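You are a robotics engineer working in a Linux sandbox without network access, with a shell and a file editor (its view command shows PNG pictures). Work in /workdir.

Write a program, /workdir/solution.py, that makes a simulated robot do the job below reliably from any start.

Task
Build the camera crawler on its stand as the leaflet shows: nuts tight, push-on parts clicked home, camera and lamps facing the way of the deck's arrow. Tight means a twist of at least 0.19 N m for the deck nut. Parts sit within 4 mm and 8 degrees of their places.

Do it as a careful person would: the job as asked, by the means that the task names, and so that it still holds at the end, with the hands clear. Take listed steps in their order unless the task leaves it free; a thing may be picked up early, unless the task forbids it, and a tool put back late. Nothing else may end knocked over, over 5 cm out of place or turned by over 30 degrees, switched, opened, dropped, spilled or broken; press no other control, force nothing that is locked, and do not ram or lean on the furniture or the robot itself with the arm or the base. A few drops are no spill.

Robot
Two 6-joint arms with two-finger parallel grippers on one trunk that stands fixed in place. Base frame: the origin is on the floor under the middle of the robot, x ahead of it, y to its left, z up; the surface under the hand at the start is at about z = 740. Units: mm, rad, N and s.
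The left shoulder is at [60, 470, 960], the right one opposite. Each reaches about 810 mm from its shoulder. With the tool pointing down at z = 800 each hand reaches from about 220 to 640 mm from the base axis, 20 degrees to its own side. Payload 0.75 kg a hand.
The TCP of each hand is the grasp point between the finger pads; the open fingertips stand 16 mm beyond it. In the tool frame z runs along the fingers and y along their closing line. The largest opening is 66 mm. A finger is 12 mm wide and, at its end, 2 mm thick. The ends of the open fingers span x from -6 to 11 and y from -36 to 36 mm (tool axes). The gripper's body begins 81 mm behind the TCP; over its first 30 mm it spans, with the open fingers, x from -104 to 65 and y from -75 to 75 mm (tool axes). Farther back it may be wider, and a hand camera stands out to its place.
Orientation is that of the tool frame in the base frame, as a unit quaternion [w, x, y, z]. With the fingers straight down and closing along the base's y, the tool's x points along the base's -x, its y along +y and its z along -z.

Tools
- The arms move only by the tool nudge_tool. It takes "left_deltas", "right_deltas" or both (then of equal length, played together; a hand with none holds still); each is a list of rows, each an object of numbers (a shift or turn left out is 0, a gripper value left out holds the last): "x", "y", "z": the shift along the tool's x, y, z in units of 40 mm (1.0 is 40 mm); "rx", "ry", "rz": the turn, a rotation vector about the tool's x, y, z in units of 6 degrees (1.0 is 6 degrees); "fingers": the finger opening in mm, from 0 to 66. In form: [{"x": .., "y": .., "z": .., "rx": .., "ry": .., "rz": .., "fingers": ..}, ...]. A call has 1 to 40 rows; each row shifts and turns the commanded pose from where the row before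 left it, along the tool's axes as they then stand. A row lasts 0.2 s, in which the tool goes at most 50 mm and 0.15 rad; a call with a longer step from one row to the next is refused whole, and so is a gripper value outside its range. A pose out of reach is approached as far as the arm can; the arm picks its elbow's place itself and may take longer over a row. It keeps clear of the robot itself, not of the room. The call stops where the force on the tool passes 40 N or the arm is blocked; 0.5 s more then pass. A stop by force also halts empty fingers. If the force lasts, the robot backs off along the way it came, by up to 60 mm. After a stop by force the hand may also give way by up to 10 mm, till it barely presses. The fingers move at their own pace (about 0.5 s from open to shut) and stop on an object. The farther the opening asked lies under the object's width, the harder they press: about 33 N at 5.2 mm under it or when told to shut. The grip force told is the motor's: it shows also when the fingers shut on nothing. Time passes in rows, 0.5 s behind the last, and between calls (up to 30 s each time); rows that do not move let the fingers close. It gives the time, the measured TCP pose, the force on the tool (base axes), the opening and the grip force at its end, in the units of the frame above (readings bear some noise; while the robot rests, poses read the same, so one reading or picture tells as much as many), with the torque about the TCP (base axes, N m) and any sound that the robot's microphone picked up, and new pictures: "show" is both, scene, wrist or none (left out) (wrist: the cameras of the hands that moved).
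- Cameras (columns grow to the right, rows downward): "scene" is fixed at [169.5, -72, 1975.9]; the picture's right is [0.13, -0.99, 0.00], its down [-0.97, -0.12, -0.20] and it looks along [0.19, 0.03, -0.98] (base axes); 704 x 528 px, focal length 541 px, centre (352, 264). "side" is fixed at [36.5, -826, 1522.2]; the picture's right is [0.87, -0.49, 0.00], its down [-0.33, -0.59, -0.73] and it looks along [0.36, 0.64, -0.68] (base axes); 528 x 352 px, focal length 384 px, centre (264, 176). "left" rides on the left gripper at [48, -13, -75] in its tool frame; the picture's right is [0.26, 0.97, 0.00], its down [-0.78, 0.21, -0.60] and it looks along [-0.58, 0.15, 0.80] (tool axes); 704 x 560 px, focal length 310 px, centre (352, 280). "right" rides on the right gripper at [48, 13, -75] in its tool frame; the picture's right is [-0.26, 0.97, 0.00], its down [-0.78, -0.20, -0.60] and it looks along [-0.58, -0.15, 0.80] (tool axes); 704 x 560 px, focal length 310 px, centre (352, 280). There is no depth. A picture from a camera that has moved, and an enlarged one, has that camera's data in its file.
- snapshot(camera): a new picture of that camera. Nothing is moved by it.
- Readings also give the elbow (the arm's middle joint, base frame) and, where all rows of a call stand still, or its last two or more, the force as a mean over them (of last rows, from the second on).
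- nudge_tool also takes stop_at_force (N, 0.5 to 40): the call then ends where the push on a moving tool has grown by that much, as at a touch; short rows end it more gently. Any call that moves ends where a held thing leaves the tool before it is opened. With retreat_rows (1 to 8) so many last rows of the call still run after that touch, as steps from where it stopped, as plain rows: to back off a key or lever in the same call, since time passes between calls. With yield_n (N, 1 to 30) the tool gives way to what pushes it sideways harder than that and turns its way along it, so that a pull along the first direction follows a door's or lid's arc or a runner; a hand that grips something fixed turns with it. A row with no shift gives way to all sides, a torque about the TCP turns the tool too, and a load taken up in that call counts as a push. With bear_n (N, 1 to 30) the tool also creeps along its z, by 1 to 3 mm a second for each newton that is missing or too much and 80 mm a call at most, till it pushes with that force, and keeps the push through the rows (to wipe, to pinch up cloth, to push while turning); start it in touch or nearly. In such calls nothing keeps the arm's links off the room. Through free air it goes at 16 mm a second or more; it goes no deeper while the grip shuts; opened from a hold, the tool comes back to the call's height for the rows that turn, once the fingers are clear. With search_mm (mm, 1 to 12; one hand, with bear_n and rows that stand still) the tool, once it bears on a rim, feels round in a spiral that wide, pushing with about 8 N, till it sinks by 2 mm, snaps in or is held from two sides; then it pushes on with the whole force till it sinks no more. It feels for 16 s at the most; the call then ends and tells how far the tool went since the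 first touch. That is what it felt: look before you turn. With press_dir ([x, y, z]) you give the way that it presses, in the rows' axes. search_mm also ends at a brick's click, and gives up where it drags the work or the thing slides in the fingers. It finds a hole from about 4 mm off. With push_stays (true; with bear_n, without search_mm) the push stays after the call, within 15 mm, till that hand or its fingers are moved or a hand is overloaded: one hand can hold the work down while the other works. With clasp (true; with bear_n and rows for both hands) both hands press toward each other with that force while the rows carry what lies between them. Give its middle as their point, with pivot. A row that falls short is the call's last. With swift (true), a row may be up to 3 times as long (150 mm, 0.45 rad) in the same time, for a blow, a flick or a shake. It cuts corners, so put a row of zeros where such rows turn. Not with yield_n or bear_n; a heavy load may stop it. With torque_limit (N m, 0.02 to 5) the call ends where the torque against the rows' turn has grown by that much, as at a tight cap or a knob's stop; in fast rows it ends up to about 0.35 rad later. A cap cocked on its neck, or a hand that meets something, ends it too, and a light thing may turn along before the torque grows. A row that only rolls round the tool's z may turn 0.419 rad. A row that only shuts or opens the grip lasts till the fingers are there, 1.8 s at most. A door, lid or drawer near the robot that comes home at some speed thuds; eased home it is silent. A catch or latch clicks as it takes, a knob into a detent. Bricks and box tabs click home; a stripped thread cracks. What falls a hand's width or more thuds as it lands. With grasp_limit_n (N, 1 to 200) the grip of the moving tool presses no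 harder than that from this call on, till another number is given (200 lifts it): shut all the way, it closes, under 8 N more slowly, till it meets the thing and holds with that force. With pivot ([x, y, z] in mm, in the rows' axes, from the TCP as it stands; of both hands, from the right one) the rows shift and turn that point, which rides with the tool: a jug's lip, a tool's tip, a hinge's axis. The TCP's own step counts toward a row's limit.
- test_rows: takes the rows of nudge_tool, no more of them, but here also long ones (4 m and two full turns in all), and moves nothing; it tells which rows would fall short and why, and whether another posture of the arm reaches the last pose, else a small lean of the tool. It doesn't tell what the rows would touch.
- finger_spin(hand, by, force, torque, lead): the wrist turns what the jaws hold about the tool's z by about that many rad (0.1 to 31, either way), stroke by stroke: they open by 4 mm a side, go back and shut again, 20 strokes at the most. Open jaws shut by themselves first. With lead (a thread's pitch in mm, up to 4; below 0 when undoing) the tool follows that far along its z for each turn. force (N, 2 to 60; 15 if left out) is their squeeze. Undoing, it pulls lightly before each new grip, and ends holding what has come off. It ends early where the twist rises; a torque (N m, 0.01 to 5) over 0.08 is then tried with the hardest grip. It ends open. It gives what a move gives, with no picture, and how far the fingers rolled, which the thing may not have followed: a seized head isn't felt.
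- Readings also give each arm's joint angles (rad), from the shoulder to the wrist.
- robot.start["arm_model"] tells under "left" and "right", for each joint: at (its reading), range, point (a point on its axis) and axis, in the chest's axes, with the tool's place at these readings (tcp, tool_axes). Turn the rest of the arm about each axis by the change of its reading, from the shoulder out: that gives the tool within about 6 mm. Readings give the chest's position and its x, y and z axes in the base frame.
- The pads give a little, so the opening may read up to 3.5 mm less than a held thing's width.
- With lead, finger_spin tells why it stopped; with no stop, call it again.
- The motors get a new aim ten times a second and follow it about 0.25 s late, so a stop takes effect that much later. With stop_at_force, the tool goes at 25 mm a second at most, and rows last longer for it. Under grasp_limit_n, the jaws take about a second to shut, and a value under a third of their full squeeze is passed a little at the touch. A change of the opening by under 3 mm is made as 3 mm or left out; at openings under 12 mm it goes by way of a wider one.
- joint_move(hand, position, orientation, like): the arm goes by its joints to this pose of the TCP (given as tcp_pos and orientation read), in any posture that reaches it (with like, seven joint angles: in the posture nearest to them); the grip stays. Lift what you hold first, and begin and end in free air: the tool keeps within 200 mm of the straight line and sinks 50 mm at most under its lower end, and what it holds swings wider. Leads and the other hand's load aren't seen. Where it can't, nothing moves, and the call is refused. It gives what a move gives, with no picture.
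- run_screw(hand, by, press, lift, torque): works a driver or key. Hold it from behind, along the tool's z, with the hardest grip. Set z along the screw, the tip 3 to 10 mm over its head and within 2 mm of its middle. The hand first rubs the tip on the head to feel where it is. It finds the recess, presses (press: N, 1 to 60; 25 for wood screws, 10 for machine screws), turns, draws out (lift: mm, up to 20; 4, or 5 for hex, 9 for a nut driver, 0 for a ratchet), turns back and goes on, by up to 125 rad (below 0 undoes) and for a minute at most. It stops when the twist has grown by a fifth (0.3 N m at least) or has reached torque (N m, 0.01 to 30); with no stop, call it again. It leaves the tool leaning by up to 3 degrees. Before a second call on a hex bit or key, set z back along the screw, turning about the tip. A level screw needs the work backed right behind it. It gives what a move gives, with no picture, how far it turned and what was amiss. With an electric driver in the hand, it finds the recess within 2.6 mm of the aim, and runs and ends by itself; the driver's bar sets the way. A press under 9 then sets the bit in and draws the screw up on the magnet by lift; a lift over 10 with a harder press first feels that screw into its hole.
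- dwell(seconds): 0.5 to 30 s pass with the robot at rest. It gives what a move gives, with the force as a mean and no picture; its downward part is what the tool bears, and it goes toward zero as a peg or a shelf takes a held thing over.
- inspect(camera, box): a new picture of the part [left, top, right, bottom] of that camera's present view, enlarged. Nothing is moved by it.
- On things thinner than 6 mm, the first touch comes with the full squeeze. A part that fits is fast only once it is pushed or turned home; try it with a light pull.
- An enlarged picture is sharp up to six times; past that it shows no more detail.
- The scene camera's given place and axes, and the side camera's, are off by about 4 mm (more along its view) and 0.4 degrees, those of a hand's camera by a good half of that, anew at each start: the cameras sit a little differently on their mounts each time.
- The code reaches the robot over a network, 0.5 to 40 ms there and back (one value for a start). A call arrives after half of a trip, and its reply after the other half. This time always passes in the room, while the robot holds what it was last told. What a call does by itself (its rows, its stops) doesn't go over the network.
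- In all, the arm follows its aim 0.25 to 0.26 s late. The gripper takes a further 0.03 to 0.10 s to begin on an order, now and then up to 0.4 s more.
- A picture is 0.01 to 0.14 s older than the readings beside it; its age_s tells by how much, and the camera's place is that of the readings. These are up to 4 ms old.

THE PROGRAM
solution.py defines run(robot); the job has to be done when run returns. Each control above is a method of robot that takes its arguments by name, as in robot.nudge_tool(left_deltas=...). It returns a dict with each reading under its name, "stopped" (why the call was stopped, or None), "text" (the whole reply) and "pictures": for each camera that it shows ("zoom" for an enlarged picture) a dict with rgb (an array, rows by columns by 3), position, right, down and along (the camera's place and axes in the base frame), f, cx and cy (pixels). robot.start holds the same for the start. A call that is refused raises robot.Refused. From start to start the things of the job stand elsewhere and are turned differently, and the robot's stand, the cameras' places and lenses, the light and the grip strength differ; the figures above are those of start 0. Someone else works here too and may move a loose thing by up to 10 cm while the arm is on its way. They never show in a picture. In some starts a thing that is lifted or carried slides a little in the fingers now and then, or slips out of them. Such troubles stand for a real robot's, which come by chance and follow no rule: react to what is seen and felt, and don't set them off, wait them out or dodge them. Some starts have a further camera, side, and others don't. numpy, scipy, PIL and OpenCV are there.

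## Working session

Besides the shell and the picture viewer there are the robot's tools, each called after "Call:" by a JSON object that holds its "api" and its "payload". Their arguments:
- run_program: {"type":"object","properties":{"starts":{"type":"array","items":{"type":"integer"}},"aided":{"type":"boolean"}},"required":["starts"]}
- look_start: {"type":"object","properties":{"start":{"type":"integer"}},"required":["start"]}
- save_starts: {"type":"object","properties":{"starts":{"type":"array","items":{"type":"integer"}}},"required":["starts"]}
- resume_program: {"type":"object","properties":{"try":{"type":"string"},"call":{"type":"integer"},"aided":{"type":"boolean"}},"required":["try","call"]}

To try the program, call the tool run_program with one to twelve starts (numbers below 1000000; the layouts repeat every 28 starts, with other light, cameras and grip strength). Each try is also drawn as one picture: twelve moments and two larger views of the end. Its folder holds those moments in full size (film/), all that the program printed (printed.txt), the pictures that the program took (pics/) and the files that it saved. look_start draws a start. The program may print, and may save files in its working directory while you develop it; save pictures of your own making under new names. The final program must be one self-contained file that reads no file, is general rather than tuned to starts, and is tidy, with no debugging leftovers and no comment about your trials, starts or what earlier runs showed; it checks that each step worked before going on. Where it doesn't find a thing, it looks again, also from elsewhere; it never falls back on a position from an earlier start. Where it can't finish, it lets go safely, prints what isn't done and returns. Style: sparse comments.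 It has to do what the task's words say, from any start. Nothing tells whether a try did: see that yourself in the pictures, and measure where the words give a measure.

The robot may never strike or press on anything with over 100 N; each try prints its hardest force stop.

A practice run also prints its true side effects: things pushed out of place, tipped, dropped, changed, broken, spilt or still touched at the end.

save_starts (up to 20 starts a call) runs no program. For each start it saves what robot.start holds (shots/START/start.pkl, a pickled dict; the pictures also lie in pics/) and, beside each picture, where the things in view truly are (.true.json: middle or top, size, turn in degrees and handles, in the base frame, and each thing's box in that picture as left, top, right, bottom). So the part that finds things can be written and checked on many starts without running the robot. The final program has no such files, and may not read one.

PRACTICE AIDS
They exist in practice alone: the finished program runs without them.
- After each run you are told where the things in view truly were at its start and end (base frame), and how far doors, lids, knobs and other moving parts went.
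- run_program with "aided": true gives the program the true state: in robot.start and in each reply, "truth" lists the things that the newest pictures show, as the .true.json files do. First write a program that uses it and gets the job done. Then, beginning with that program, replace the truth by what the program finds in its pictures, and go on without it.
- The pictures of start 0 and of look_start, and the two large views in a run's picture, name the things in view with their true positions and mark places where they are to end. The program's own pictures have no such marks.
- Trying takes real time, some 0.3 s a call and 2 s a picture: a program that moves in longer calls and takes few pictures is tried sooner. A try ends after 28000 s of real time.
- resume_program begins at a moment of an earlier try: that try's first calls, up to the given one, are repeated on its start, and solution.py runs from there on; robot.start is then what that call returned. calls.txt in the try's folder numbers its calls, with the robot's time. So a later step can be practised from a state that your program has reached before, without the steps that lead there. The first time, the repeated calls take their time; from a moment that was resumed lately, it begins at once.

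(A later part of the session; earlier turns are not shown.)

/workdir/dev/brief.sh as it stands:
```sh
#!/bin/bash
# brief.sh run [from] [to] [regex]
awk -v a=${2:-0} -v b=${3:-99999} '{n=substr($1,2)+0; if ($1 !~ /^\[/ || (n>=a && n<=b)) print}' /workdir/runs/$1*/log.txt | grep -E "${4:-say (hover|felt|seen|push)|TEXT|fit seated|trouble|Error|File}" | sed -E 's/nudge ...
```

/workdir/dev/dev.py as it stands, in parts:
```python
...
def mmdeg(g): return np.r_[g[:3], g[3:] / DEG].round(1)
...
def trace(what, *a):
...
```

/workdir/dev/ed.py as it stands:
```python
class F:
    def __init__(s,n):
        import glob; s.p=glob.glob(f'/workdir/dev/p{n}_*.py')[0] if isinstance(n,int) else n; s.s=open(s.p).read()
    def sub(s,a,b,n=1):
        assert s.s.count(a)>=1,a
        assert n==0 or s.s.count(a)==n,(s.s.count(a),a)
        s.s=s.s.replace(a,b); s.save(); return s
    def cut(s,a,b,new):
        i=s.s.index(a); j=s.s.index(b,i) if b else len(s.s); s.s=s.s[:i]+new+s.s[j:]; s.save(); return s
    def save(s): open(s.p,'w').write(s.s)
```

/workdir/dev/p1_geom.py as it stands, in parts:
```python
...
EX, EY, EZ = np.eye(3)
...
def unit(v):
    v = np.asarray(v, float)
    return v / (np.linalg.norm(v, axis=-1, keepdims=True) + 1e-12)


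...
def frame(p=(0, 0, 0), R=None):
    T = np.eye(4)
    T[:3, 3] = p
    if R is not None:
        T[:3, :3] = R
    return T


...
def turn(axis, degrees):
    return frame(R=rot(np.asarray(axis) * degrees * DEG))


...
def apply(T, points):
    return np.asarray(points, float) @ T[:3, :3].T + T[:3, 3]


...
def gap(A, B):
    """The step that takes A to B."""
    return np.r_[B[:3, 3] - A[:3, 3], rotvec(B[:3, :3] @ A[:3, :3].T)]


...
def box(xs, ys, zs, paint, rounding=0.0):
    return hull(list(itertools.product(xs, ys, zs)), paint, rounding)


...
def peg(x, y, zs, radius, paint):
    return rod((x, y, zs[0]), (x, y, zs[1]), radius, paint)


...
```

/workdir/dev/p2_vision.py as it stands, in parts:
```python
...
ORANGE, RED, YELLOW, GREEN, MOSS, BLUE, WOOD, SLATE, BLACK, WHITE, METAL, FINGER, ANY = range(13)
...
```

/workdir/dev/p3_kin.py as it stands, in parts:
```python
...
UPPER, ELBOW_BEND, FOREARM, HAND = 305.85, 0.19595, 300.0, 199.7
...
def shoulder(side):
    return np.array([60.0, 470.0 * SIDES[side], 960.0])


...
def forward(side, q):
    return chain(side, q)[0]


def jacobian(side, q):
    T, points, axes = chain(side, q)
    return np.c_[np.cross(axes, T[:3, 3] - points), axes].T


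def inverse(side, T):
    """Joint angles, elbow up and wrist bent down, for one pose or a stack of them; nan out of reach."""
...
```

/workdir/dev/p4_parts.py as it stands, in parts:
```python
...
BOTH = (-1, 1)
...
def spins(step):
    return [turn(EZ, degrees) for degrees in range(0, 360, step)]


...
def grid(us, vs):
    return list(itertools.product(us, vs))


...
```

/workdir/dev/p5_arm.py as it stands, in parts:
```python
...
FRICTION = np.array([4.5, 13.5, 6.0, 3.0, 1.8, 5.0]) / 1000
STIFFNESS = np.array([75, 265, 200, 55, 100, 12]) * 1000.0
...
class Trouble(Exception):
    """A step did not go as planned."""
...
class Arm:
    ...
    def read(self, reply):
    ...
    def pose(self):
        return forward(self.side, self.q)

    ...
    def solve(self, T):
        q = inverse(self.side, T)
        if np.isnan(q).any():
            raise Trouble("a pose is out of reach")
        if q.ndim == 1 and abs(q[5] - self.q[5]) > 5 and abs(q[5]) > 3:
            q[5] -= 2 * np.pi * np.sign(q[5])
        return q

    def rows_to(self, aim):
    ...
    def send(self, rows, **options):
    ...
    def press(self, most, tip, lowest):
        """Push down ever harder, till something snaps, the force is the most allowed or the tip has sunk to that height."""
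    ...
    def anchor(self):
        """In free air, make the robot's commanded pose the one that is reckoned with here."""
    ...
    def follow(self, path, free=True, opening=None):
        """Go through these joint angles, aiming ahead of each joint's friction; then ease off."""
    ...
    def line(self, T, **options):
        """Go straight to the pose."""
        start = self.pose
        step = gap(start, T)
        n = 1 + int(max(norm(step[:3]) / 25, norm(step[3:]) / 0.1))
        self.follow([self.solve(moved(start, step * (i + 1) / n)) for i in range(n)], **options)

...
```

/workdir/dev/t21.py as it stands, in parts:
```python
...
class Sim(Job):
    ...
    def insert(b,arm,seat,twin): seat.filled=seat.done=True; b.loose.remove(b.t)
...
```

```bash
cd /workdir/dev; cat p2_vision.py | sed -n 95,291p; cat p3_kin.py
```

```text
def cast(things, eye, rays):
    """Depth, paint and normal of the nearest of (shape, pose) pairs along each ray of a camera at eye."""
    depth, paint, normal = np.full(len(rays), 1e4), np.full(len(rays), ANY), np.tile(eye[2, :3], (len(rays), 1))
    if len(rays):
        lo, hi, back = rays.min(0)[:2], rays.max(0)[:2], inv(eye)
        for shape, T in things:
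            T = back @ T
            c = apply(T, shape.middle)
            if c[2] > 1.5 * shape.reach:
                uv = c[:2] / c[2]
                if norm(uv - np.clip(uv, lo, hi)) > shape.reach * (1 + norm(uv)) / (c[2] - shape.reach):
                    continue
            d, p, n = shape.cast(T, rays)
            k = d < depth
            depth[k], paint[k], normal[k] = d[k], p[k], n[k]
    return depth, paint, normal


Outline = namedtuple("Outline", "points across paints shades weight")


def crests(edges, eye):
    """Where the edge points appear from eye: round edges and tubes show their outermost line."""
    sight = unit(eye - edges[:, :3])
    side = unit(np.cross(edges[:, 3:6], sight))
    n1, n2, rounding, radius = edges[:, 6:9], edges[:, 9:12], edges[:, 12:13], edges[:, 13:]
    facing = 1 * ((n1 * sight).sum(1) > 0) + ((n2 * sight).sum(1) > 0)
    facing[radius[:, 0] != 0] = 1
    out = np.where(radius != 0, side * np.sign(radius), unit(n1 + n2))
    sharp = edges[:, :3] + side * radius
    crest = np.where((facing == 1)[:, None], side * np.sign((side * out).sum(1))[:, None], out)
    return sharp + rounding * (crest - n1 - n2), sharp + 0.06 * out, side, facing, np.abs((edges[:, 3:6] * sight).sum(1))


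def outline(view, shape, T, others=(), most=900):
    """The shape's edge points that the view should show, with the paint and brightness on either side."""
    C = inv(view.T) @ T
    points, outside, side, facing, lean = crests(shape.edges, inv(C)[:3, 3])
    c = apply(C, outside)
    k = np.flatnonzero((facing > 0) & (c[:, 2] > 15) & (lean < 0.97) & view.shows(apply(T, points), 4))
    k = k[np.unique(np.linspace(0, len(k) - 1, min(len(k), 2 * most)).astype(int))] if len(k) else k
    things = [(shape, T), *others]
    k = k[cast(things, view.T, c[k] / c[k, 2:])[0] > c[k, 2] - 0.8]
    across = unit((side[k] @ C[:3, :3].T)[:, :2])
    rays, step = c[k] / c[k, 2:], np.c_[across, np.zeros(len(k))] * 1.3 / view.f
    depth, paints, normals = (a.reshape(2, len(k), *a.shape[1:]) for a in cast(things, view.T, np.r_[rays - step, rays + step]))
    glancing = np.abs((normals * unit(rays)).sum(-1)) < 0.25
    paints = np.where(glancing & (paints == BLUE), ANY, paints)
    crease = (normals[0] * normals[1]).sum(1) < 0.85
    jump = np.abs(depth[0] - depth[1]) > 4 + 8 * c[k, 2] / view.f
    weight = np.where(paints[0] != paints[1], 1.0, np.where(crease, 0.6, 0.3 * jump))
    weight *= np.where((facing[k] == 2) & (shape.edges[k, 12] > 0), 0.4, 1) * (paints != FINGER).all(0)
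    weight *= np.sqrt(1 - lean[k] ** 2)
    shades = COLOURS.mean(1)[paints] * (0.68 + 0.32 * normals @ view.T[2, :3])
    keep = weight > 0
    return Outline(points[k][keep], across[keep], paints.T[keep], shades.T[keep], weight[keep])


def likeness(line, a, b):
    """From 0 to 1: how much the colours a and b, on the two sides of each edge point, look like that edge."""
    la, lb = a.mean(-1), b.mean(-1)
    ta, tb = tint(a), tint(b)
    step = (lb - la) / (0.5 * (la + lb) + 20)
    contrast = np.sqrt(step ** 2 + 2 * ((tb - ta) ** 2).sum(-1))
    score = contrast ** 2 / (contrast ** 2 + 0.1 ** 2)

    def match(t, paint):
        own = TINTS[paint][:, None]
        own = own * np.clip((t * own).sum(-1) / ((own * own).sum(-1) + 1e-6), 0.75, 1)[..., None]
        return np.exp(-0.5 * (((t - own) ** 2).sum(-1) / TOLERANCE[paint][:, None] ** 2) ** 2)

    pa, pb = line.paints.T
    for own, other, t in ((pa, pb, ta), (pb, pa, tb)):
        score *= 0.06 + 0.94 * match(t, own)
        score *= 1 - 0.85 * ((own != other) & (other <= BLUE))[:, None] * match(t, other) * (1 - match(t, own) * (own != ANY)[:, None])
    expected = np.log(line.shades[:, 1] / line.shades[:, 0])
    shiny, vivid = (line.paints == METAL).any(1), (line.paints <= BLUE).any(1) & (pa != pb)
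    sure = np.clip((np.abs(expected) - np.where(shiny | vivid, 0.8, 0.2)) * 3, 0, 0.9)
    return score * (1 - sure[:, None] * (step * np.sign(expected)[:, None] < 0)), contrast


def edge_choices(view, line, T, span):
    """For each edge point the three best edges across it: their offsets in pixels and their likeness."""
    uv = view.pixels(apply(T, line.points))
    t = np.arange(-span - 2, span + 3.0)
    along = line.across[:, ::-1] * (1, -1)
    at = uv[:, None] + t[:, None] * line.across[:, None]
    strip = sum(view.sample(at + s * along[:, None]) for s in (-1.2, 0, 1.2)) / 3
    slope = np.linalg.norm(strip[:, 2:] - strip[:, :-2], axis=2)
    left, mid, right = slope[:, :-2], slope[:, 1:-1], slope[:, 2:]
    score = likeness(line, strip[:, :-4], strip[:, 4:])[0] * ((mid >= left) & (mid > right))
    offset = t[2:-2] + np.clip(0.5 * (left - right) / np.minimum(left - 2 * mid + right, -1e-6), -0.5, 0.5)
    best = np.argsort(-score, axis=1)[:, :3]
    return (uv * line.across).sum(1)[:, None] + np.take_along_axis(offset, best, 1), np.take_along_axis(score, best, 1)


def best_shift(view, line, T, span):
    """The shift in pixels at which the outline fits best, and how well."""
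    k = np.unique(np.linspace(0, len(line.weight) - 1, 160).astype(int))
    line = Outline(*(a[k] for a in line))
    steps = np.array([s for s in itertools.product(range(-span, span + 1), repeat=2) if norm(s) <= span + 0.5], float)
    at = view.pixels(apply(T, line.points))[:, None] + steps
    score = line.weight @ likeness(line, *(view.sample(at + s * line.across[:, None]) for s in (-1.1, 1.1)))[0]
    score /= line.weight.sum()
    best = np.argmax(score * (1 - 0.15 * (steps ** 2).sum(1) / span ** 2))
    return steps[best], float(score[best])


def spread(mm, degrees):
    """Information matrix of a pose known to so many mm and degrees (one value each, or one per axis)."""
    return np.diag(1 / np.r_[np.ones(3) * mm, np.ones(3) * degrees * DEG] ** 2)


Fit = namedtuple("Fit", "T score count info")


def fit(views, shape, T, prior, others=(), spans=(6, 3, 2), start=None):
    """Refine the pose by the shape's edges in the views; prior is the information that T itself carries."""
    guess, T = T, T if start is None else start
    score, count, info = 0.0, 0.0, prior
    for span in spans:
        seen = []
        for view in views:
            line = outline(view, shape, T, others(view) if callable(others) else others)
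            if len(line.weight) > 3:
                seen.append((view, line, *edge_choices(view, line, T, span)))
        if not seen:
            return Fit(T, 0.0, 0.0, prior)
        for width in np.geomspace(span * 0.7, max(span * 0.25, 0.6), 4):
            info, pull, hits, count = prior.copy(), prior @ gap(T, guess), 0.0, 0.0
            for view, line, places, scores in seen:
                world = apply(T, line.points)
                c = apply(inv(view.T), world)
                misses = places - (view.pixels(world) * line.across).sum(1)[:, None]
                odds = scores * np.exp(-0.5 * (misses / width) ** 2)
                pick = odds.argmax(1)[:, None]
                miss, w = np.take_along_axis(misses, pick, 1)[:, 0], odds.max(1) * line.weight
                g = np.c_[line.across, -(line.across * c[:, :2]).sum(1) / c[:, 2]] * view.f / c[:, 2:] @ view.T[:3, :3].T
                J = np.c_[g, np.cross(world - T[:3, 3], g)]
                trust = w / (1 + len(w) / 150) / (width ** 2 + (0.25 / view.grain(T[:3, 3])) ** 2)
                info += J.T @ (J * trust[:, None])
                pull += J.T @ (miss * trust)
                slack = max(1.0, 0.5 / view.grain(T[:3, 3]))
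                hits += line.weight @ (scores * np.exp(-0.5 * (misses / slack) ** 2)).max(1)
                count += line.weight.sum()
            T = moved(T, np.linalg.solve(info, pull))
            score = hits / count
    return Fit(T, float(score), float(count), info)


def seek(view, shape, T, prior, others, mm, turns=(0,), depths=(0,)):
    """Like fit, from a guess that may be so many mm off; turns and depths are further guesses along the line of sight."""
    middle = apply(T, shape.middle)
    view = view.cut(middle, 1.5 * shape.reach + 2 * mm + 10)
    fine, sight = view.grain(middle), unit(middle - view.T[:3, 3])
    rough = view.shrunk(mm / 11 / fine)
    grain, best = rough.grain(middle), Fit(T, 0.0, 0.0, prior)
    for degrees, depth in itertools.product(turns, depths):
        start = frame(middle + sight * depth, rot(sight * degrees * DEG)) @ shift(*-middle) @ T
        line = outline(rough, shape, start, others)
        if len(line.weight) > 7:
            step = best_shift(rough, line, start, int(np.ceil(mm / grain)))[0]
            start = moved(start, np.r_[rough.T[:3, :2] @ step * grain, 0, 0, 0])
            best = max(best, fit([rough], shape, T, prior, others, (4, 3), start), key=lambda f: f.score)
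    while best.count and grain > 1.2 * fine:
        grain = max(grain / 2.5, fine)
        best = fit([view.shrunk(grain / fine)], shape, T, prior, others, (5, 3), best.T)
    return best


def white_balance(view):
    """Gains that give the table its usual grey."""
    x, y = np.mgrid[330:680:5, -450:700:5].reshape(2, -1)
    points = np.c_[x, y, np.full(len(x), TABLE)]
    points = points[view.shows(points, 3)]
    if len(points) < 200:
        return np.ones(3)
    rgb = view.sample(view.pixels(points))
    rgb = rgb[np.linalg.norm(tint(rgb) - tint(TABLE_GREY), axis=1) < 0.17]
    if len(rgb) < 100:
        return np.ones(3)
    level = rgb.mean(1)
    return TABLE_GREY / np.median(rgb[level > 0.6 * np.percentile(level, 85)], axis=0)


def mosaic(whole, tiles):
    """One large view made of enlarged pictures from the same camera."""
    k = tiles[0].f / whole.f
    rgb = cv2.resize(whole.rgb, None, fx=k, fy=k, interpolation=cv2.INTER_LINEAR)
    for tile in tiles:
        a = tiles[0].f / tile.f
        M = np.c_[np.eye(2) * a, k * whole.centre - 0.5 - a * (tile.centre - 0.5)]
        where = cv2.warpAffine(np.full(tile.rgb.shape[:2], 255, np.uint8), M, rgb.shape[1::-1]) == 255
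        part = cv2.warpAffine(tile.rgb, M, rgb.shape[1::-1], flags=cv2.INTER_CUBIC, borderMode=cv2.BORDER_REPLICATE)[where]
        rgb[where] = np.clip(part * (rgb[where].mean(0) / part.mean(0)), 0, 255)
    return View(rgb, whole.f * k, *(whole.centre * k), whole.T)


# ---------------------------------------------------------------- kinematics

SIDES = {"left": 1, "right": -1}
UPPER, ELBOW_BEND, FOREARM, HAND = 305.85, 0.19595, 300.0, 199.7
LOWEST = np.array([-3.05, -1.81, 0.035, -3.05, -1.83, -3.05])
HIGHEST = np.array([3.05, 1.22, 3.1, 3.05, 2.19, 3.05])


def shoulder(side):
    return np.array([60.0, 470.0 * SIDES[side], 960.0])


def chain(side, q):
    """The tool's pose and each joint's point and axis; all joints count as the right arm's do."""
    R1 = rot(EZ * q[0])
    elbow = shoulder(side) + R1 @ rot(EY * (q[1] + ELBOW_BEND))[:, 2] * UPPER
    R3 = R1 @ rot(EY * (q[1] + q[2]))
    wrist = elbow + R3[:, 2] * FOREARM
    R5 = R3 @ rot(EZ * q[3]) @ rot(EY * q[4])
    points = np.array([shoulder(side), shoulder(side), elbow, wrist, wrist, wrist])
    axes = np.array([EZ, R1[:, 1], R1[:, 1], R3[:, 2], R5[:, 1], R5[:, 2]])
    return frame(wrist + R5[:, 2] * HAND, R5 @ rot(EZ * q[5])), points, axes


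def forward(side, q):
    return chain(side, q)[0]


def jacobian(side, q):
    T, points, axes = chain(side, q)
    return np.c_[np.cross(axes, T[:3, 3] - points), axes].T


def inverse(side, T):
    """Joint angles, elbow up and wrist bent down, for one pose or a stack of them; nan out of reach."""
    w = T[..., :3, 3] - HAND * T[..., :3, 2] - shoulder(side)
    flat, d = np.hypot(w[..., 0], w[..., 1]), np.linalg.norm(w, axis=-1)
    c = (d ** 2 - UPPER ** 2 - FOREARM ** 2) / (2 * UPPER * FOREARM)
    bend = np.arccos(np.where(np.abs(c) < 1, c, np.nan))
    q0 = np.arctan2(w[..., 1], w[..., 0])
    q1 = np.arctan2(flat, w[..., 2]) - np.arctan2(FOREARM * np.sin(bend), UPPER + FOREARM * np.cos(bend)) - ELBOW_BEND
    q2 = bend + ELBOW_BEND
    s0, c0, s, c = np.sin(q0), np.cos(q0), np.sin(q1 + q2), np.cos(q1 + q2)
    back = np.stack([np.stack(r, -1) for r in ((c0 * c, s0 * c, -s), (-s0, c0, 0 * s), (c0 * s, s0 * s, c))], -2)
    W = back @ T[..., :3, :3]
    return np.stack([q0, q1, q2, np.arctan2(W[..., 1, 2], W[..., 0, 2]), np.arccos(np.clip(W[..., 2, 2], -1, 1)),
                     np.arctan2(W[..., 2, 1], -W[..., 2, 0])], -1)


def row_between(A, B):
    step = inv(A) @ B
    return dict(zip(("x", "y", "z", "rx", "ry", "rz"), map(float, np.r_[step[:3, 3] / 40, rotvec(step) / (6 * DEG)])))
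```

```bash
cd /workdir/dev; for s in 1009 1020 1028 1013; do echo == $s; grep -E "drag|fit tow|TEXT|TROUBLE|pinch .* 7.2|pinch .* 21|station" ../runs/035_start$s/log.txt | head -32 | cut -c1-190; done
```

```text
== 1009
[44] station [330.71 -36.6 ] -1.23 59.50 59.50
[171] pinch 7.30 7.20 [ 0.1  0.3 -0.5  0.  -0.1  0. ]
[172]   drag [-0.2  0.  -0.5  0.2 -1.5  0.5] [6.8 6.1 0.8] 7.30
[173] fit tow stand 0.35 217 [-1.4 -0.2 -0.   0.  -0.  -0.3] at [448.8  42.5 740. ] 
[174]   drag [-0.2 -0.  -0.2  0.4 -1.5  0.6] [16.5 -2.6  0.4] 7.30
[175] fit tow stand 0.35 216 [-1.4 -0.1  0.   0.  -0.  -0.4] at [448.   42.1 740. ] 
[176]   drag [-0.1 -0.   0.1  0.8 -0.7  1.6] [21.2 -5.5  1.1] 7.30
[177] fit tow stand 0.34 217 [-1.4  1.3 -0.   0.   0.   1.3] at [438.3  38.9 740. ] 
[178]   drag [-0.1  0.  -0.   0.7 -0.3  2. ] [ 6.3 14.6  0.6] 7.50
[179] fit tow stand 0.35 222 [ 0.   1.5 -0.1 -0.  -0.   2.1] at [425.   32.2 739.9] 
[180]   drag [-0.1 -0.  -0.3  0.8 -0.3  1.2] [18.3 -2.3  2.5] 7.30
[181] fit tow stand 0.34 209 [ 3.   1.6 -0.1  0.  -0.   1.3] at [408.3  20.  739.8] 
[182] TEXT nudge_tool stopped in row 4 (left hand): the arm was blocked CMD=MEAS
[185] TROUBLE the left arm was stopped: stopped in row 4 (left hand): the arm was blocked; the commanded pose is now the measured one @ ['advance', 'place_stand', 'drag', 'line', 'follow', '
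[212] pinch 7.30 7.20 [-0.1  0.9  0.   0.4 -0.2  0. ]
[213]   drag [-0.2 -0.4  0.7  1.1 -1.4 -3.3] [ 9.3  6.7 -0.8] 7.30
[214] fit tow stand 0.35 221 [ 4.3 -2.4 -0.1  0.1 -0.2 -3.1] at [391.4  -3.9 739.9] 
[215]   drag [-0.2 -0.3  1.4  0.9 -1.1 -3.3] [11.1  9.   0.1] 7.30
[216] fit tow stand 0.36 226 [ 6.  -2.4  0.   0.1 -0.1 -3.2] at [377.4 -22.2 739.9] 
[217]   drag [-0.1 -0.3  2.3  0.6 -0.6 -3.5] [10.7  6.2  1.1] 7.30
[218] fit tow stand 0.23 229 [ 3.3 -2.9  0.   0.  -0.  -3.2] at [360.1 -37.3 739.9] 
[221] TROUBLE the stand's tab slipped out @ ['advance', 'place_stand', 'drag']
[236] station [364.41 -37.37] -4.58 34.85 34.85
[303] TEXT nudge_tool the right tool went since the first touch: [0.0, 0.0, -5.9] | stopped in row 5 (right hand): it sank and bears again, or is held from two sides CMD=MEAS
[342] TEXT nudge_tool the right tool went since the first touch: [-0.5, 0.2, -10.8] | stopped in row 5 (right hand): it sank and bears again, or is held from two sides CMD=MEAS
[423] TEXT nudge_tool the right tool went since the first touch: [-1.2, 0.2, -0.1]
[455] TEXT nudge_tool the left tool went since the first touch: [-3.3, 1.3, -11.7] | stopped in row 5 (left hand): it sank and bears again, or is held from two sides CMD=MEAS
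[544] TROUBLE the bumper is not home @ ['advance', 'finish']
[583] TEXT nudge_tool the right tool went since the first touch: [0.3, 0.5, -2.7]
[596] TEXT nudge_tool the right tool went since the first touch: [-2.2, 1.6, -3.8] | stopped in row 5 (right hand): it sank and bears again, or is held from two sides CMD=MEAS
[606] TROUBLE the bumper can't be got at @ ['advance', 'fit_next', 'take', 'approach']
[621] TROUBLE the bumper can't be got at @ ['advance', 'fit_next', 'take', 'approach']
== 1020
[42] station [302.19 -16.14] -19.47 55.14 55.14
[200] pinch 21.20 21.00 [-0.2 -0.8  0.4 -0.4  0.1 -0.1]
[201]   drag [-0.1  0.   1.2 -0.3 -0.9  3.4] [14.1 -5.6  0.3] 21.50
[202] fit tow stand 0.43 112 [ 1.4  0.3  0.4 -0.  -0.  -0.5] at [508.7  47.2 740.4] 
[203]   drag [-0.2 -0.   1.6  0.4 -1.1  4.1] [4.5 3.1 0.3] 21.50
[204] fit tow stand 0.44 133 [ 1.5 -0.8  0.2 -0.  -0.  -1.9] at [495.1  47.6 740.6] 
[205]   drag [-0.2  0.   1.8 -0.4 -0.8  4. ] [19.6 -2.  -0.3] 21.20
[206] fit tow stand 0.45 124 [ 1.2 -0.7  0.1 -0.1 -0.1 -2.1] at [480.8  45.5 740.7] 
[207]   drag [-0.1  0.   3.1 -0.  -0.7  3.8] [ 8.9  6.6 -0.4] 20.90
[208] fit tow stand 0.42 120 [ 1.3 -0.2  0.3  0.   0.  -1.9] at [459.5  41.9 741. ] 
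[209]   drag [ 0.2 -0.1  3.2 -0.5 -0.7  1.5] [13.3  5.4  1.2] 20.60
[210] fit tow stand 0.23 84 [ 0.5 -1.   0.3  0.1  0.1  0.4] at [438.   32.3 741.3] 
[213] TROUBLE the stand's tab slipped out @ ['advance', 'place_stand', 'drag']
[235] pinch 7.20 7.20 [ 0.2  0.   1.2  0.1 -0.   0.2]
[236]   drag [-0.2  0.3  1.4 -0.4 -1.9  3.6] [17.8 -9.1 -0.1] 7.80
[237] fit tow stand 0.42 190 [-0.3  0.3  0.2  0.   0.   0.2] at [438.9  35.7 740.5] 
[238]   drag [-0.1  0.2  1.2  0.  -1.5  4.3] [13.2 -0.4 -0.5] 7.80
[239] fit tow stand 0.43 190 [ 0.5  0.8  0.2  0.  -0.   1.1] at [432.5  35.9 740.6] 
[240]   drag [-0.1  0.2  1.5  0.2 -0.9  3.8] [13.1  3.5 -0.3] 7.20
[241] fit tow stand 0.41 179 [1.1 1.6 0.1 0.  0.  2.5] at [420.8  35.8 740.7] 
[242]   drag [-0.1  0.2  1.5  0.3 -0.9  3.4] [17.4 -0.2  1.9] 7.20
[243] fit tow stand 0.41 179 [ 2.4  1.5  0.1 -0.   0.   2.8] at [406.1  32.8 740.8] 
[244]   drag [ 0.   0.1  1.3  0.5 -0.2  3.1] [10.3 12.6  3.4] 7.20
[245] fit tow stand 0.38 175 [ 4.7  1.1  0.2 -0.   0.   2.9] at [387.1  26.5 741. ] 
[246]   drag [ 0.1 -0.  -1.3  1.2  0.3  2.6] [12.6  9.1  1.5] 7.20
[247] fit tow stand 0.11 171 [ 5.4 -4.3 -0.  -0.   0.1 -3.8] at [362.3  12.1 741. ] 
[250] TROUBLE the stand's tab slipped out @ ['advance', 'place_stand', 'drag']
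[262] station [296.13 -38.71] -3.95 35.91 35.91
[271] pinch 7.20 7.20 [ 0.  -0.2 -0.5  0.1 -0.  -0.1]
[272]   drag [-0.1 -0.  -0.3  1.3 -0.5  2.8] [ 3.6 10.   2.6] 7.20
[273] fit tow stand 0.35 182 [-1.4  1.2  0.4  0.   0.1  1.3] at [366.2  11.8 740.8] 
[274]   drag [-0.1 -0.  -0.8  0.9 -0.9  2.1] [ 2.3 18.3  1.2] 7.20
== 1028
[48] station [392.03 -51.24] -18.48 66.55 66.55
[159] pinch 7.30 7.20 [ 0.2 -0.  -0.5  0.2 -0.3  0. ]
[160]   drag [-0.3 -0.5 -0.2  0.9 -1.6 -6.3] [10.8  6.8 -0.4] 7.30
[161] fit tow stand 0.36 235 [ 5.2 -4.5 -0.1  0.  -0.2 -6.1] at [501.3 -42.8 740. ] 
[162]   drag [-0.2 -0.3  0.8 -0.  -0.8 -5.5] [ 4.5 -3.3 -0.1] 7.30
[163] fit tow stand 0.40 240 [ 6.1 -5.4 -0.   0.  -0.1 -5.6] at [483.6 -57.9 740. ] 
[164]   drag [-0.2 -0.3  2.1  0.2 -0.9 -4.7] [13.5  3.9  0.1] 7.30
[165] fit tow stand 0.31 248 [ 7.1 -6.2  0.2 -0.   0.  -5. ] at [467.7 -69.  740.1] 
[166] TEXT nudge_tool stopped in row 5 (right hand): the held thing left the tool CMD=MEAS
[169] TROUBLE the right arm was stopped: stopped in row 5 (right hand): the held thing left the tool; the commanded pose is now the measured one @ ['advance', 'place_stand', 'drag', 'line', 
[182] station [395.93 -35.33] -9.67 52.00 52.00
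[194] pinch 7.30 7.20 [ 0.5 -0.2 -1.2  0.1 -0.1 -0.1]
[195]   drag [-0.1  0.1 -0.7  0.1 -1.1  1.2] [14.8  9.  -0.7] 7.30
[196] fit tow stand 0.32 226 [0.5 1.3 0.2 0.  0.1 0.8] at [452.3 -73.9 740.3] 
[197]   drag [-0.1  0.1 -0.9 -0.4 -0.8  1. ] [13.   0.5  0.6] 7.30
[198] fit tow stand 0.32 225 [0.5 0.9 0.1 0.  0.1 0.7] at [448.  -72.7 740.4] 
[199]   drag [-0.1  0.2 -0.9 -0.9 -0.9  0.6] [12.6 -2.5  0.3] 7.30
[200] fit tow stand 0.33 225 [0.8 0.8 0.1 0.  0.1 0.4] at [441.9 -69.4 740.5] 
[201]   drag [-0.1  0.1 -0.5 -0.7 -0.6 -0.4] [11.2 -5.6 -3.8] 7.30
[202] fit tow stand 0.33 221 [ 1.9 -0.2 -0.   0.   0.  -0.7] at [425.8 -58.3 740.5] 
[203]   drag [-0.   0.  -0.6 -0.7 -0.  -1.3] [15.  -2.3  0.1] 7.30
[204] fit tow stand 0.35 211 [ 4.  -1.6  0.1 -0.   0.1 -1.7] at [410.7 -46.1 740.6] 
[205]   drag [ 0.   0.  -0.8 -0.5  0.2 -0.6] [  9.4 -10.2  -2.8] 7.30
[206] fit tow stand 0.32 216 [ 4.6 -1.4  0.  -0.  -0.  -1. ] at [406.9 -42.4 740.6] 
[207]   drag [ 0.   0.   0.3 -0.1  0.3 -0.4] [10.  -8.3 -1.1] 7.30
[208] fit tow stand 0.23 208 [ 6.8  1.3 -0.   0.   0.   1.7] at [397.9 -30.5 740.6] 
[211] TROUBLE the stand's tab slipped out @ ['advance', 'place_stand', 'drag']
[223] station [399.07 -34.14] -8.85 47.83 47.83
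[290] TEXT nudge_tool the right tool went since the first touch: [0.3, 0.4, -2.4]
[301] TEXT nudge_tool the right tool went since the first touch: [-2.2, -2.2, 0.1]
[335] TEXT nudge_tool the right tool went since the first touch: [-1.5, -2.9, -14.8] | stopped in row 5 (right hand): it sank and bears again, or is held from two sides CMD=MEAS
[373] TEXT nudge_tool the right tool went since the first touch: [-2.6, -2.2, 0.8]
== 1013
[47] station [392.2   20.16] 53.69 84.41 84.41
[103] TROUBLE the grip missed @ ['advance', 'place_stand', 'lay_out', 'put_aside', 'take', 'pinch']
[129] TROUBLE the fingers met something @ ['advance', 'place_stand', 'lay_out', 'put_aside', 'take', 'pinch']
[131] TROUBLE a pose is out of reach @ ['empty_hands', 'withdraw', 'line', 'solve']
[133] TROUBLE a pose is out of reach @ ['empty_hands', 'withdraw', 'line', 'solve']
[135] TROUBLE a pose is out of reach @ ['empty_hands', 'withdraw', 'line', 'solve']
[137] TROUBLE a pose is out of reach @ ['empty_hands', 'withdraw', 'line', 'solve']
[139] TROUBLE a pose is out of reach @ ['empty_hands', 'withdraw', 'line', 'solve']
[141] TROUBLE a pose is out of reach @ ['empty_hands', 'withdraw', 'line', 'solve']
[142] TROUBLE a pose is out of reach @ ['empty_hands', 'withdraw', 'line', 'solve']
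```

```bash
cd /workdir/dev; ./brief.sh 034 0 99999 "say (hover|down|felt|push)|snap" 110 | sed -E 's/ \[[^]]*\] [0-9.]+$//' | awk '{printf "%s; ", $0} /hover/{printf "\n"}' | sed -E 's/\[[0-9]+\] //g; s/wheel unit|mast camera|deck nut|roll bar|chassis|battery|bumper|deck|receiver|lamp|antenna/\U&/; s/TEXT nudge_tool//g' | cut -c1-520 | tail -32; grep anchor ../runs/034*/log.txt | cut -c1-120 | head -8
```

```text
hover CHASSIS [-1.1 -1.4 12.9 -0.2 0.6 0.2]; 
down 6 CHASSIS [ 0.3 -2.2 9.6 -0.1 -0.2 -0.3]; felt chassis [ 1.8 -1.7 5.2 0.1 0. 0.8]; hover chassis [-0.6 -0.2 12.5 -0.3 -0.3 -0.1]; 
down 6 CHASSIS [ 0.7 0.3 12.3 0. -0.1 -0. ]; felt chassis [ 1.4 -1.4 4.7 -1. -0.9 0.6]; hover chassis [-2.7 1.1 12.7 -0.3 0.4 -0. ]; 
down 6 CHASSIS [-1. 0.1 10.9 -0.4 -0.1 -0.1]; felt chassis [ 1.8 -0.5 1.1 -3.4 -3. -0.3]; hover wheel unit [ 0.3 0.4 18.9 -0.2 0.2 0.1]; 
down 12 WHEEL UNIT [ 0.5 0.4 15.1 0. 0.1 0.2]; felt wheel unit [-0.2 0.2 0.1 0.5 -0.6 0. ]; hover wheel unit [ 1.2 0.2 21.7 0.2 -0.3 -0. ]; 
down 12 WHEEL UNIT [-0.3 -0.7 10.8 -0. 0. 0. ]; down 6 wheel unit [-0.5 -0.5 4.6 0. 0.1 0. ]; down -0 wheel unit [-0.5 -0.4 0.9 -0.1 0.3 -0. ]; hover wheel unit [ 0. -0.6 20.1 0.2 0.4 -0.1]; 
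down 12 WHEEL UNIT [ 1.4 0.9 15.6 0.4 -0.2 -0.1]; felt wheel unit [ 0.5 -0.7 0.5 1.5 -0.3 0.1]; hover wheel unit [ 0.2 -1.2 18.5 0. 0.1 -0.3]; 
down 12 WHEEL UNIT [ 0.5 -0.5 15.1 0.2 0. -0.3]; felt wheel unit [ 1.6 0.2 1. 2.5 -0.8 -0.2]; hover battery [-0.1 -0.3 15.1 0.1 0.2 0.4]; 
down 8 BATTERY [ 0.5 -0.9 10.6 0. -0.4 -0.2]; felt battery [ 0.8 -1.2 0.4 -0. 0.1 -0. ]; hover bumper [ 0.9 -0.4 18.1 -0. -0.2 -0.1]; 
down 12 BUMPER [-0.4 -0.3 11.6 -0.1 0.1 0.1]; hover bumper [ 0.1 0.1 19.5 -0. 0. -0. ]; 
down 12 BUMPER [ 0.8 0.8 14.2 0.2 -0.3 -0. ]; felt bumper [ 0.8 1.5 0.7 1.8 -1.3 0.4]; hover deck [-0.1 -0.3 20.3 -0.2 -0.1 -0.1]; 
down 14 DECK [-0.3 0.3 14.9 -0.1 -0.1 -0. ]; down 10 deck [ 0.9 0.4 11.3 0.1 -0.2 -0. ]; down 6 deck [ 0.3 -0. 8.3 -0.1 -0.1 -0.1]; down 3 deck [-0. 0.4 4.8 0.2 -0. 0.2]; down -0 deck [ 0.8 -0.5 1.8 -0.3 0. -0.1]; hover deck nut [-0.3 -0.4 16. 0.3 -0.5 0. ]; 
down 10 DECK NUT [-0.4 0.1 12.9 0.4 0.1 0.2]; felt deck nut [-0.8 1.2 5.5 2.5 -1.3 -0.2]; hover deck nut [ 0.4 -0. 16.6 0. -0. -0. ]; 
down 10 DECK NUT [ 0. -0.2 12.7 0. -0. -0. ]; felt deck nut [ 1. 2.4 5.5 1. -0.5 0. ]; hover receiver [ 0.1 0.8 10.3 0. -0.4 0. ]; 
down 2 RECEIVER [ 0. -1.7 7.9 -0.8 -0.4 0. ]; felt receiver [ 3.7 -4.5 7.2 -2.1 -2. 0.4]; hover receiver [-0.8 0.1 7.3 0.2 -0.7 0.3]; 
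down 2 RECEIVER [-1.4 -0.2 3.9 0.1 -0.4 0. ]; down -1 receiver [-1.3 -0.3 2.5 0. -0.3 -0.1]; TEXT : [0.6, 0.2, -1.4] | heard: snap | : SANK; felt receiver [-0.2 -1. 1.1 -1. -1.1 -0.4]; hover mast camera [ 0.1 0.2 20.6 -0.1 -0.2 -0.1]; 
down 14 MAST CAMERA [ 0.2 1.2 15.2 0.2 -0.2 0. ]; down 10 mast camera [-0.4 0.7 10.7 0.1 -0. 0.3]; down 6 mast camera [-0.2 0.7 6.5 0.1 0.1 -0. ]; down 2 mast camera [-0.5 0.9 3.1 0.2 0.1 0.2]; down -1 mast camera [ 0.1 1.4 1.2 0.2 -0.2 0.1]; push 5 6.09; push 9 6.10; push 13 5.98; push 17 5.88;  heard: snap; push 21 5.07; hover lamp [-0.1 0.3 14.5 -0.4 0. -0.2]; 
down 7 LAMP [-0.5 2. 9.9 0.2 0.1 -0.1]; TEXT : [-0.6, -5.7, -11.0] | heard: snap | : SANK; felt lamp [ 0.1 -1.1 -1.2 2.4 -1. 0.4]; hover lamp [ 0.3 0.2 14.9 0.3 0.5 0.1]; 
down 7 LAMP [ 0.9 -0.2 8.5 0. 0. 0.2]; down 3 lamp [ 0.3 -0.5 3.3 0. 0. -0.1]; down -1 lamp [ 1. -0.3 0.5 0.2 -0.2 -0.1]; push 5 5.04; push 9 4.94;  heard: snap; push 13 3.95; hover antenna [-1.3 -1. 13.1 -0.5 0.4 -0.3]; 
down 8 ANTENNA [ 0.2 1.7 10. 0.4 -0.2 0.2]; felt antenna [ 0.7 2.5 1.2 0.9 -0.2 0. ]; push 5 5.61; push 9 5.21;  heard: snap; push 13 3.29; hover antenna [ 1. 0.5 13.7 -0. -0.6 -0.2]; 
down 8 ANTENNA [-0.8 1.1 10.2 0.1 -0.1 0.3]; TEXT : [-2.1, -5.8, -11.2] | heard: snap | : SANK; felt antenna [-0.4 -1.9 -1. 2.1 -1.7 -0.1]; hover roll bar [ 0.5 0. 14.8 -0.2 -0.1 -0. ]; 
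down 7 ROLL BAR [-0.4 0.4 8.5 0.1 -0.1 -0.1]; down 3 roll bar [-0.1 -0.6 3.7 0.2 -0.1 -0.1]; down -1 roll bar [ 0.1 0.3 -0.4 0.1 0.2 -0. ]; push 5 2.14; push 5 2.04; push 5 7.31; push 5 3.65; push 5 3.54; push 9 3.44; push 13 3.44; push 17 3.33; push 21 3.33; push 25 3.12; push 5 10.71; push 5 4.98; push 5 3.49; push 9 3.29; push 13 3.08; push 17 2.97; push 21 2.85; push 25 2.77; push 5 7.84; push 5 3.47; push 5 3.47; push 9 3.44; push 13 3.34; push 17 3.34; push 21 3.23; push 25 3.14; hover roll bar [-0.8 -1. 15.9
down 7 ROLL BAR [ 2.1 3.8 13.9 0.7 -0.5 -0. ]; felt roll bar [ 1.5 1.2 11. 1.2 -0.4 0.3]; hover roll bar [ 1. 0.9 13.2 0. 0. 0. ]; 
down 7 ROLL BAR [ 1.3 1.6 11.4 0.3 -0.3 0. ]; felt roll bar [ 1.7 1.5 11.2 1.4 -0.8 1.1]; hover roll bar [-1. 0.6 14.2 0.2 0.7 -0.1]; 
down 7 ROLL BAR [-0.4 0.5 12.4 0.3 -0.1 -0.1]; felt roll bar [ 1.1 0.8 11.8 1.2 -1. -0.6]; hover roll bar [ 2.1 -0.2 14.1 -0.3 0.1 -0. ]; 
down 7 ROLL BAR [ 3.3 2.8 11.5 0.7 -0.4 0.1]; felt roll bar [10. 2.7 -1.1 1.9 -1. -0.1]; hover roll bar [-0.6 -2.1 15.6 -0.7 0.5 -0. ]; 
down 7 ROLL BAR [ 0.4 1.1 14.5 0.8 -0.5 -0. ]; felt roll bar [ 7.6 6.4 0.4 1.6 -1.4 -0.2]; hover roll bar [ 0.3 2.1 14.3 0.2 0. -0.1]; 
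down 7 ROLL BAR [ 2.7 3.9 11.8 0.6 -0.7 -0.1]; felt roll bar [ 3.1 2.2 12. 1.7 -1.3 0.5]; 
[277] say anchor [ 5.5 -3.8 18.1 -1.5 -2.  -0.6] [  1. -66. -17.  30. -12. -11.]
[313] say anchor [-1.8 -2.4  0.1 -0.7  0.5 -0.1] [  0. -14.  -9.  -1.  15.  -4.]
[387] say anchor [-0.9 -0.3  0.  -0.1  0.3  0. ] [ -2. -26. -16.   6.   4.  -3.]
[446] say anchor [-1.   0.8  0.2  0.3  0.2  0. ] [ -1. -33. -18.  11.   1.   0.]
[485] say anchor [ 0.3  0.3 -0.1  0.1 -0.1  0. ] [ -0. -36.  -7.   7.  -2.  -3.]
[554] say anchor [ 2.7  3.1  9.6  0.5 -0.5  0.1] [ -0. -12. -46.   3.  13.  -0.]
[630] say anchor [ 0.4  1.1  1.7  0.3 -0.1  0. ] [ -3. -26. -11.   4.  -2.  -0.]
[726] say anchor [ 0.3  0.5 -0.   0.  -0.1  0. ] [  4. -26.  -9.   2.   1.  -3.]
```

```bash
cd /workdir/dev; for r in 034_start12 035_start1028 035_start1009; do echo "== $r"; grep -E "fit base|fit seated|say hover" ../runs/$r/log.txt | awk '/fit base/{printf "%s %s/%s ", substr($4,1,2), $5, $6} /say hover/{printf "<%s> ", $4} /fit seated/{printf "{seen %s}\n", $4}' | cut -c1-230; done; grep -n "solve(" p*.py | cut -c1-120
```

```text
== 034_start12
st 0.00/0 st 0.00/0 <chassis> st 0.00/0 <chassis> st 0.00/0 <chassis> st 0.39/188 {seen chassis}
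ch 0.78/360 ch 0.83/286 <wheel> ch 0.77/636 {seen wheel}
ch 0.76/333 ch 0.80/255 <wheel> ch 0.84/339 {seen wheel}
ch 0.80/296 ch 0.81/202 <wheel> ch 0.70/316 {seen wheel}
ch 0.79/298 ch 0.81/266 <wheel> ch 0.78/384 {seen wheel}
ch 0.64/103 ch 0.68/107 <battery> ch 0.72/407 {seen battery}
ch 0.74/297 ch 0.67/186 <bumper> ch 0.69/240 {seen bumper}
ch 0.75/274 ch 0.77/126 <bumper> ch 0.69/195 {seen bumper}
ch 0.00/0 ch 0.00/0 <deck> ch 0.46/66 {seen deck}
de 0.54/450 de 0.56/320 <deck> de 0.48/542 {seen deck}
de 0.48/543 {seen deck}
de 0.62/280 de 0.58/257 <deck> de 0.52/378 {seen deck}
de 0.58/327 {seen deck}
de 0.53/348 de 0.49/136 <receiver> de 0.49/120 <receiver> de 0.56/140 {seen receiver}
de 0.48/350 de 0.46/288 <mast> de 0.50/344 {seen mast}
de 0.49/304 de 0.46/259 <lamp> de 0.60/256 {seen lamp}
de 0.52/247 de 0.44/250 <lamp> de 0.47/289 {seen lamp}
de 0.62/253 de 0.61/168 <antenna> de 0.50/100 {seen antenna}
de 0.50/240 de 0.43/194 <antenna> de 0.62/34 {seen antenna}
de 0.55/162 de 0.65/65 <roll> de 0.52/298 {seen roll}
de 0.54/248 {seen roll}
de 0.51/212 {seen roll}
de 0.52/299 {seen roll}
de 0.55/244 {seen roll}
de 0.48/215 {seen roll}
de 0.53/298 {seen roll}
de 0.55/251 {seen roll}
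de 0.47/214 {seen roll}
de 0.52/297 {seen roll}
de 0.54/251 {seen roll}
de 0.51/214 {seen roll}
de 0.52/124 de 0.36/72 <roll> de 0.60/82 <roll> de 0.66/114 <roll> de 0.67/101 <roll> de 0.65/111 <roll> de 0.66/109 <roll> 
== 035_start1028
st 0.00/0 st 0.00/0 <chassis> st 0.47/194 {seen chassis}
ch 0.73/629 ch 0.73/423 <wheel> ch 0.73/395 <wheel> ch 0.74/712 {seen wheel}
ch 0.83/387 ch 0.80/199 <wheel> ch 0.72/646 {seen wheel}
ch 0.76/346 ch 0.78/280 <wheel> ch 0.76/333 {seen wheel}
ch 0.69/501 ch 0.76/363 <wheel> ch 0.76/248 {seen wheel}
ch 0.71/357 {seen wheel}
ch 0.66/134 ch 0.74/103 <battery> ch 0.73/398 {seen battery}
ch 0.70/310 ch 0.66/241 <bumper> ch 0.61/322 {seen bumper}
ch 0.61/326 {seen bumper}
ch 0.61/308 {seen bumper}
ch 0.80/136 ch 0.72/133 <bumper> ch 0.53/140 <bumper> ch 0.74/124 <bumper> ch 0.73/131 <bumper> ch 0.17/177 {seen bumper}
ch 0.36/58 {seen bumper}
ch 0.00/0 ch 0.00/0 <deck> ch 0.00/0 <deck> ch 0.00/0 <deck> ch 0.00/0 <deck> ch 0.00/0 <deck> ch 0.00/0 <deck> ch 0.34/52 ch 0.36/67 <deck> ch 0.38/67 {seen deck}
de 0.64/275 de 0.59/273 <deck> de 0.52/351 {seen deck}
de 0.58/310 de 0.58/308 de 0.65/306 de 0.67/270 <deck> de 0.57/491 {seen deck}
de 0.50/407 de 0.50/389 <receiver> de 0.66/104 de 0.71/126 <mast> ch 0.55/96 {seen bumper}
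ch 0.62/87 {seen bumper}
ch 0.60/115 {seen bumper}
ch 0.57/89 {seen bumper}
== 035_start1009
st 0.00/0 st 0.34/60 <chassis> st 0.49/198 {seen chassis}
ch 0.74/666 ch 0.74/400 <wheel> ch 0.77/644 {seen wheel}
ch 0.83/371 ch 0.82/185 <wheel> ch 0.74/642 {seen wheel}
ch 0.83/156 ch 0.85/160 <wheel> ch 0.80/370 {seen wheel}
ch 0.78/301 ch 0.80/239 <wheel> ch 0.79/348 {seen wheel}
ch 0.51/220 ch 0.61/232 <battery> ch 0.66/363 {seen battery}
ch 0.64/389 ch 0.75/201 <bumper> ch 0.61/300 {seen bumper}
ch 0.53/271 {seen bumper}
ch 0.67/299 {seen bumper}
ch 0.63/322 {seen bumper}
ch 0.72/327 ch 0.74/202 <bumper> ch 0.72/167 <bumper> ch 0.53/284 {seen bumper}
ch 0.57/179 {seen wheel}
ch 0.71/198 {seen wheel}
ch 0.75/308 {seen wheel}
ch 0.79/347 {seen wheel}
ch 0.73/453 {seen battery}
ch 0.54/291 {seen bumper}
ch 0.62/182 {seen wheel}
ch 0.71/191 {seen wheel}
ch 0.74/341 {seen wheel}
ch 0.77/347 {seen wheel}
ch 0.71/418 {seen battery}
ch 0.51/137 {seen bumper}
p2_vision.py:241:            T = moved(T, np.linalg.solve(info, pull))
p5_arm.py:77:    def solve(self, T):
p5_arm.py:168:        self.follow([self.solve(moved(start, step * (i + 1) / n)) for i in range(n)], **options)
p7_plan.py:273:    ends, best = ((arm.pose, arm.q), (goal, arm.solve(goal))), (-np.inf, None)
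p8_job.py:569:                start = arm.solve(frame(centre - min(0.86 * stroke, 6) * EZ, tool[:3, :3]))
pm.py:108:        d=np.linalg.solve(H,b)
```

```bash
cd /workdir/dev; mkdir -p old4; cp p[1-8]_*.py dev.py old4/; cat > /tmp/e1.py <<'EOF'
import sys; sys.path.insert(0,'/workdir/dev')
from ed import F
f=F(5)
f.sub("self.way, self.bias, self.lag = np.zeros((3, 6))","self.way, self.bias, self.sag = np.zeros((3, 6))")
f.cut("    def solve(self, T):","    def rows_to(",'''    def solve(self, T):
        """Joint angles for the pose, or for one a little nearer where it needs the arm's full stretch."""
        inward = unit(shoulder(self.side) - apply(T, -HAND * EZ))
        for mm in range(25):
            q = inverse(self.side, frame(mm * inward) @ T)
            if q[2] - self.offsets[2] - ELBOW_BEND > 0.16:
                if abs(q[5] - self.q[5]) > 5 and abs(q[5]) > 3:
                    q[5] -= 2 * np.pi * np.sign(q[5])
                return q
        raise Trouble("a pose is out of reach")

''')
f.sub("""                self.aim, self.adrift = self.joints + self.bias, True
""","""                self.aim, self.bias, self.adrift = self.joints + self.sag, self.sag, True
""")
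f.cut("    def push(self, force, tip):","    def press(",'''    def give(self, force, tip):
        """How far the joints give when the tip, a point in the tool's frame, pushes with that force."""
        return jacobian(self.side, self.q).T @ np.r_[force, np.cross(self.pose[:3, :3] @ tip, force)] / STIFFNESS

    def push(self, force, tip):
        ahead = self.give(-force * EZ, tip)
        self.send(self.rows_to(self.joints + self.bias + ahead + np.clip(ahead, -FRICTION, FRICTION)) + [{}] * 4)

''')
f.sub("""press_dir=[float(x) for x in -self.pose[2, :3]])""","""press_dir=(-forward(self.side, self.aim)[2, :3]).tolist())""")
f.cut("    def anchor(self):","    def follow(",'''    def anchor(self):
        """In free air, make the robot's commanded pose the one that is reckoned with here."""
        if self.adrift:
            aim, like = self.joints + self.sag, self.reply[self.side + "_joint angles"]
            T = forward(self.side, aim)
            x, y, z, w = Rotation.from_matrix(T[:3, :3]).as_quat().tolist()
            before = self.pose  #D
            self.read(self.robot.joint_move(hand=self.side, position=(T[:3, 3] - self.drift).tolist(),
                                            orientation=[w, x, y, z], like=list(like)))
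            trace("say", "anchor", mmdeg(gap(before, self.pose)), (self.sag * 1e3).round())  #D
            self.aim, self.bias, self.adrift = aim, self.sag, False

''')
f.cut("        self.lag = q - self.q\n","    def line(",'''        if free:
            self.bias = self.bias + 0.5 * (q - self.q)

''')
f=F(4)
f.sub("""grid((-9.3, 9.3), (14.7, 33.3)), [turn(EZ, 180)]),""","""grid((-9.3, 9.3), (14.7, 33.3)), spins(90)[1:]),""")
f.sub("""[box((-11, 11), (-45, 45), (0, 20), RED), *(peg(0, j * 16, (-0.05, 20.05), 3.3, BLACK) for j in BOTH)]""","""[box((-11, 11), (-45, 45), (0, 20), RED, 1.5), *(peg(0, j * 16, (-0.05, 20.05), 3.6, BLACK) for j in BOTH)]""")
EOF
python3 /tmp/e1.py; grep -n "\.lag\|learn" p*.py dev.py; sed -n 1,125p p1_geom.py | grep -n "def \|class " ; grep -n "def box" -A12 p1_geom.py; cat lib.py | head -60
```

```text
18:def unit(v):
23:def norm(v):
27:def rot(vector):
31:def rotvec(R):
35:def frame(p=(0, 0, 0), R=None):
43:def shift(x=0.0, y=0.0, z=0.0):
47:def turn(axis, degrees):
51:def inv(T):
55:def apply(T, points):
59:def moved(T, step):
64:def gap(A, B):
69:def angle(a, b):
73:def align(a, b):
78:def heading(T):
82:def skew(v):
91:def hull(points, paint, rounding=0.0):
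98:def box(xs, ys, zs, paint, rounding=0.0):
102:def rod(a, b, radius, paint, rims=True):
111:def peg(x, y, zs, radius, paint):
115:def walls(x, y, inner, thick, zs, paint):
121:def solid_edges(s, pitch):
123:    def along(a, b, n1, n2, rounding, radius):
98:def box(xs, ys, zs, paint, rounding=0.0):
99-    return hull(list(itertools.product(xs, ys, zs)), paint, rounding)
100-
101-
102-def rod(a, b, radius, paint, rims=True):
103-    a, b = np.array(a, float), np.array(b, float)
104-    w = unit(b - a)
105-    u = unit(np.cross(w, EZ if abs(w[2]) < 0.9 else EX))
106-    corners = [c + radius * (i * u + j * np.cross(w, u)) for c in (a, b) for i in (-1, 1) for j in (-1, 1)]
107-    planes = np.array([np.r_[-w, w @ a], np.r_[w, -w @ b]])
108-    return Solid(planes, np.array(corners), paint, (a, b), radius, 0.0 if rims else 1.0)
109-
110-
from util import *
import time,pickle,sys
def trace(*a): pass
def use(*ps):
    for p in ps: f=glob.glob(f'/workdir/dev/p{p}_*.py')[0]; exec(compile(open(f).read(),f,'exec'),globals())
use(*sorted(os.path.basename(f)[1] for f in glob.glob('/workdir/dev/p[1-9]_*.py')))
NAME={'work stand':STAND,'crawler chassis':CHASSIS,'crawler deck':DECK,'drive wheel unit':WHEEL,'battery pack':BATTERY,'crawler bumper':BUMPER,'radio receiver':RECEIVER,'mast camera':CAMERA,'deck nut':NUT,'roll bar':BAR}
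def scene(s):
    d=sorted(glob.glob(f'/workdir/runs/*_start{s}/truth.json'))[0][:-11]; w=load(d+'/pics/002_scene.png'); g=white_balance(View.of(w))
    tiles=[View.of(load(f)) for f in sorted(glob.glob(d+'/pics/*zoom.png'))]
    return mosaic(View.of(w,g),[t for t in tiles if abs(t.f/tiles[0].f-1)<.01]),json.load(open(d+'/truth.json'))
def pic(v): return dict(rgb=v.rgb,f=v.f,cx=v.centre[0],cy=v.centre[1],position=v.T[:3,3],right=v.T[:3,0],down=v.T[:3,1],along=v.T[:3,2])
def draw(view,shape,T,others=(),pad=14,size=300,text=None):
    line=outline(view,shape,T,others,3000); uv=view.pixels(apply(T,line.points))
    if not len(uv): return np.zeros((10,10,3),np.uint8)
    lo=np.maximum(uv.min(0)-pad,0).astype(int); hi=np.minimum(uv.max(0)+pad,view.size).astype(int); k=size/max(hi-lo)
    im=cv2.resize(view.rgb[lo[1]:hi[1],lo[0]:hi[0]],None,fx=k,fy=k,interpolation=cv2.INTER_CUBIC)
    im=(255*(np.arange(256)/255)**0.8).astype(np.uint8)[im]
    for p in (uv-lo)*k-0.5: cv2.circle(im,tuple((p*16).astype(int)),10,(255,0,255),-1,cv2.LINE_AA,4)
    if text: cv2.putText(im,text,(2,12),0,.42,(0,0,255),1)
    return im
class A:
    def __init__(s,side): s.side=side; s.offsets=np.zeros(6)
def found(s):
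    th=[Thing(KINDS[k],T) for k,T in pickle.load(open(f'/tmp/found{s}.pkl','rb'))]
    d=sorted(glob.glob(f'/workdir/runs/*_start{s}/truth.json'))[0][:-11]; eye=np.array(json.load(open(d+'/pics/002_scene.json'))['position'])
    ter=Terrain([t for t in th if t.kind in FIXTURES])
    for t in th:
        if t.kind not in FIXTURES:
            T=settled(t.kind,t.T,ter,eye); t.flat=T is not None
            if t.flat: t.T=T
    return th
```

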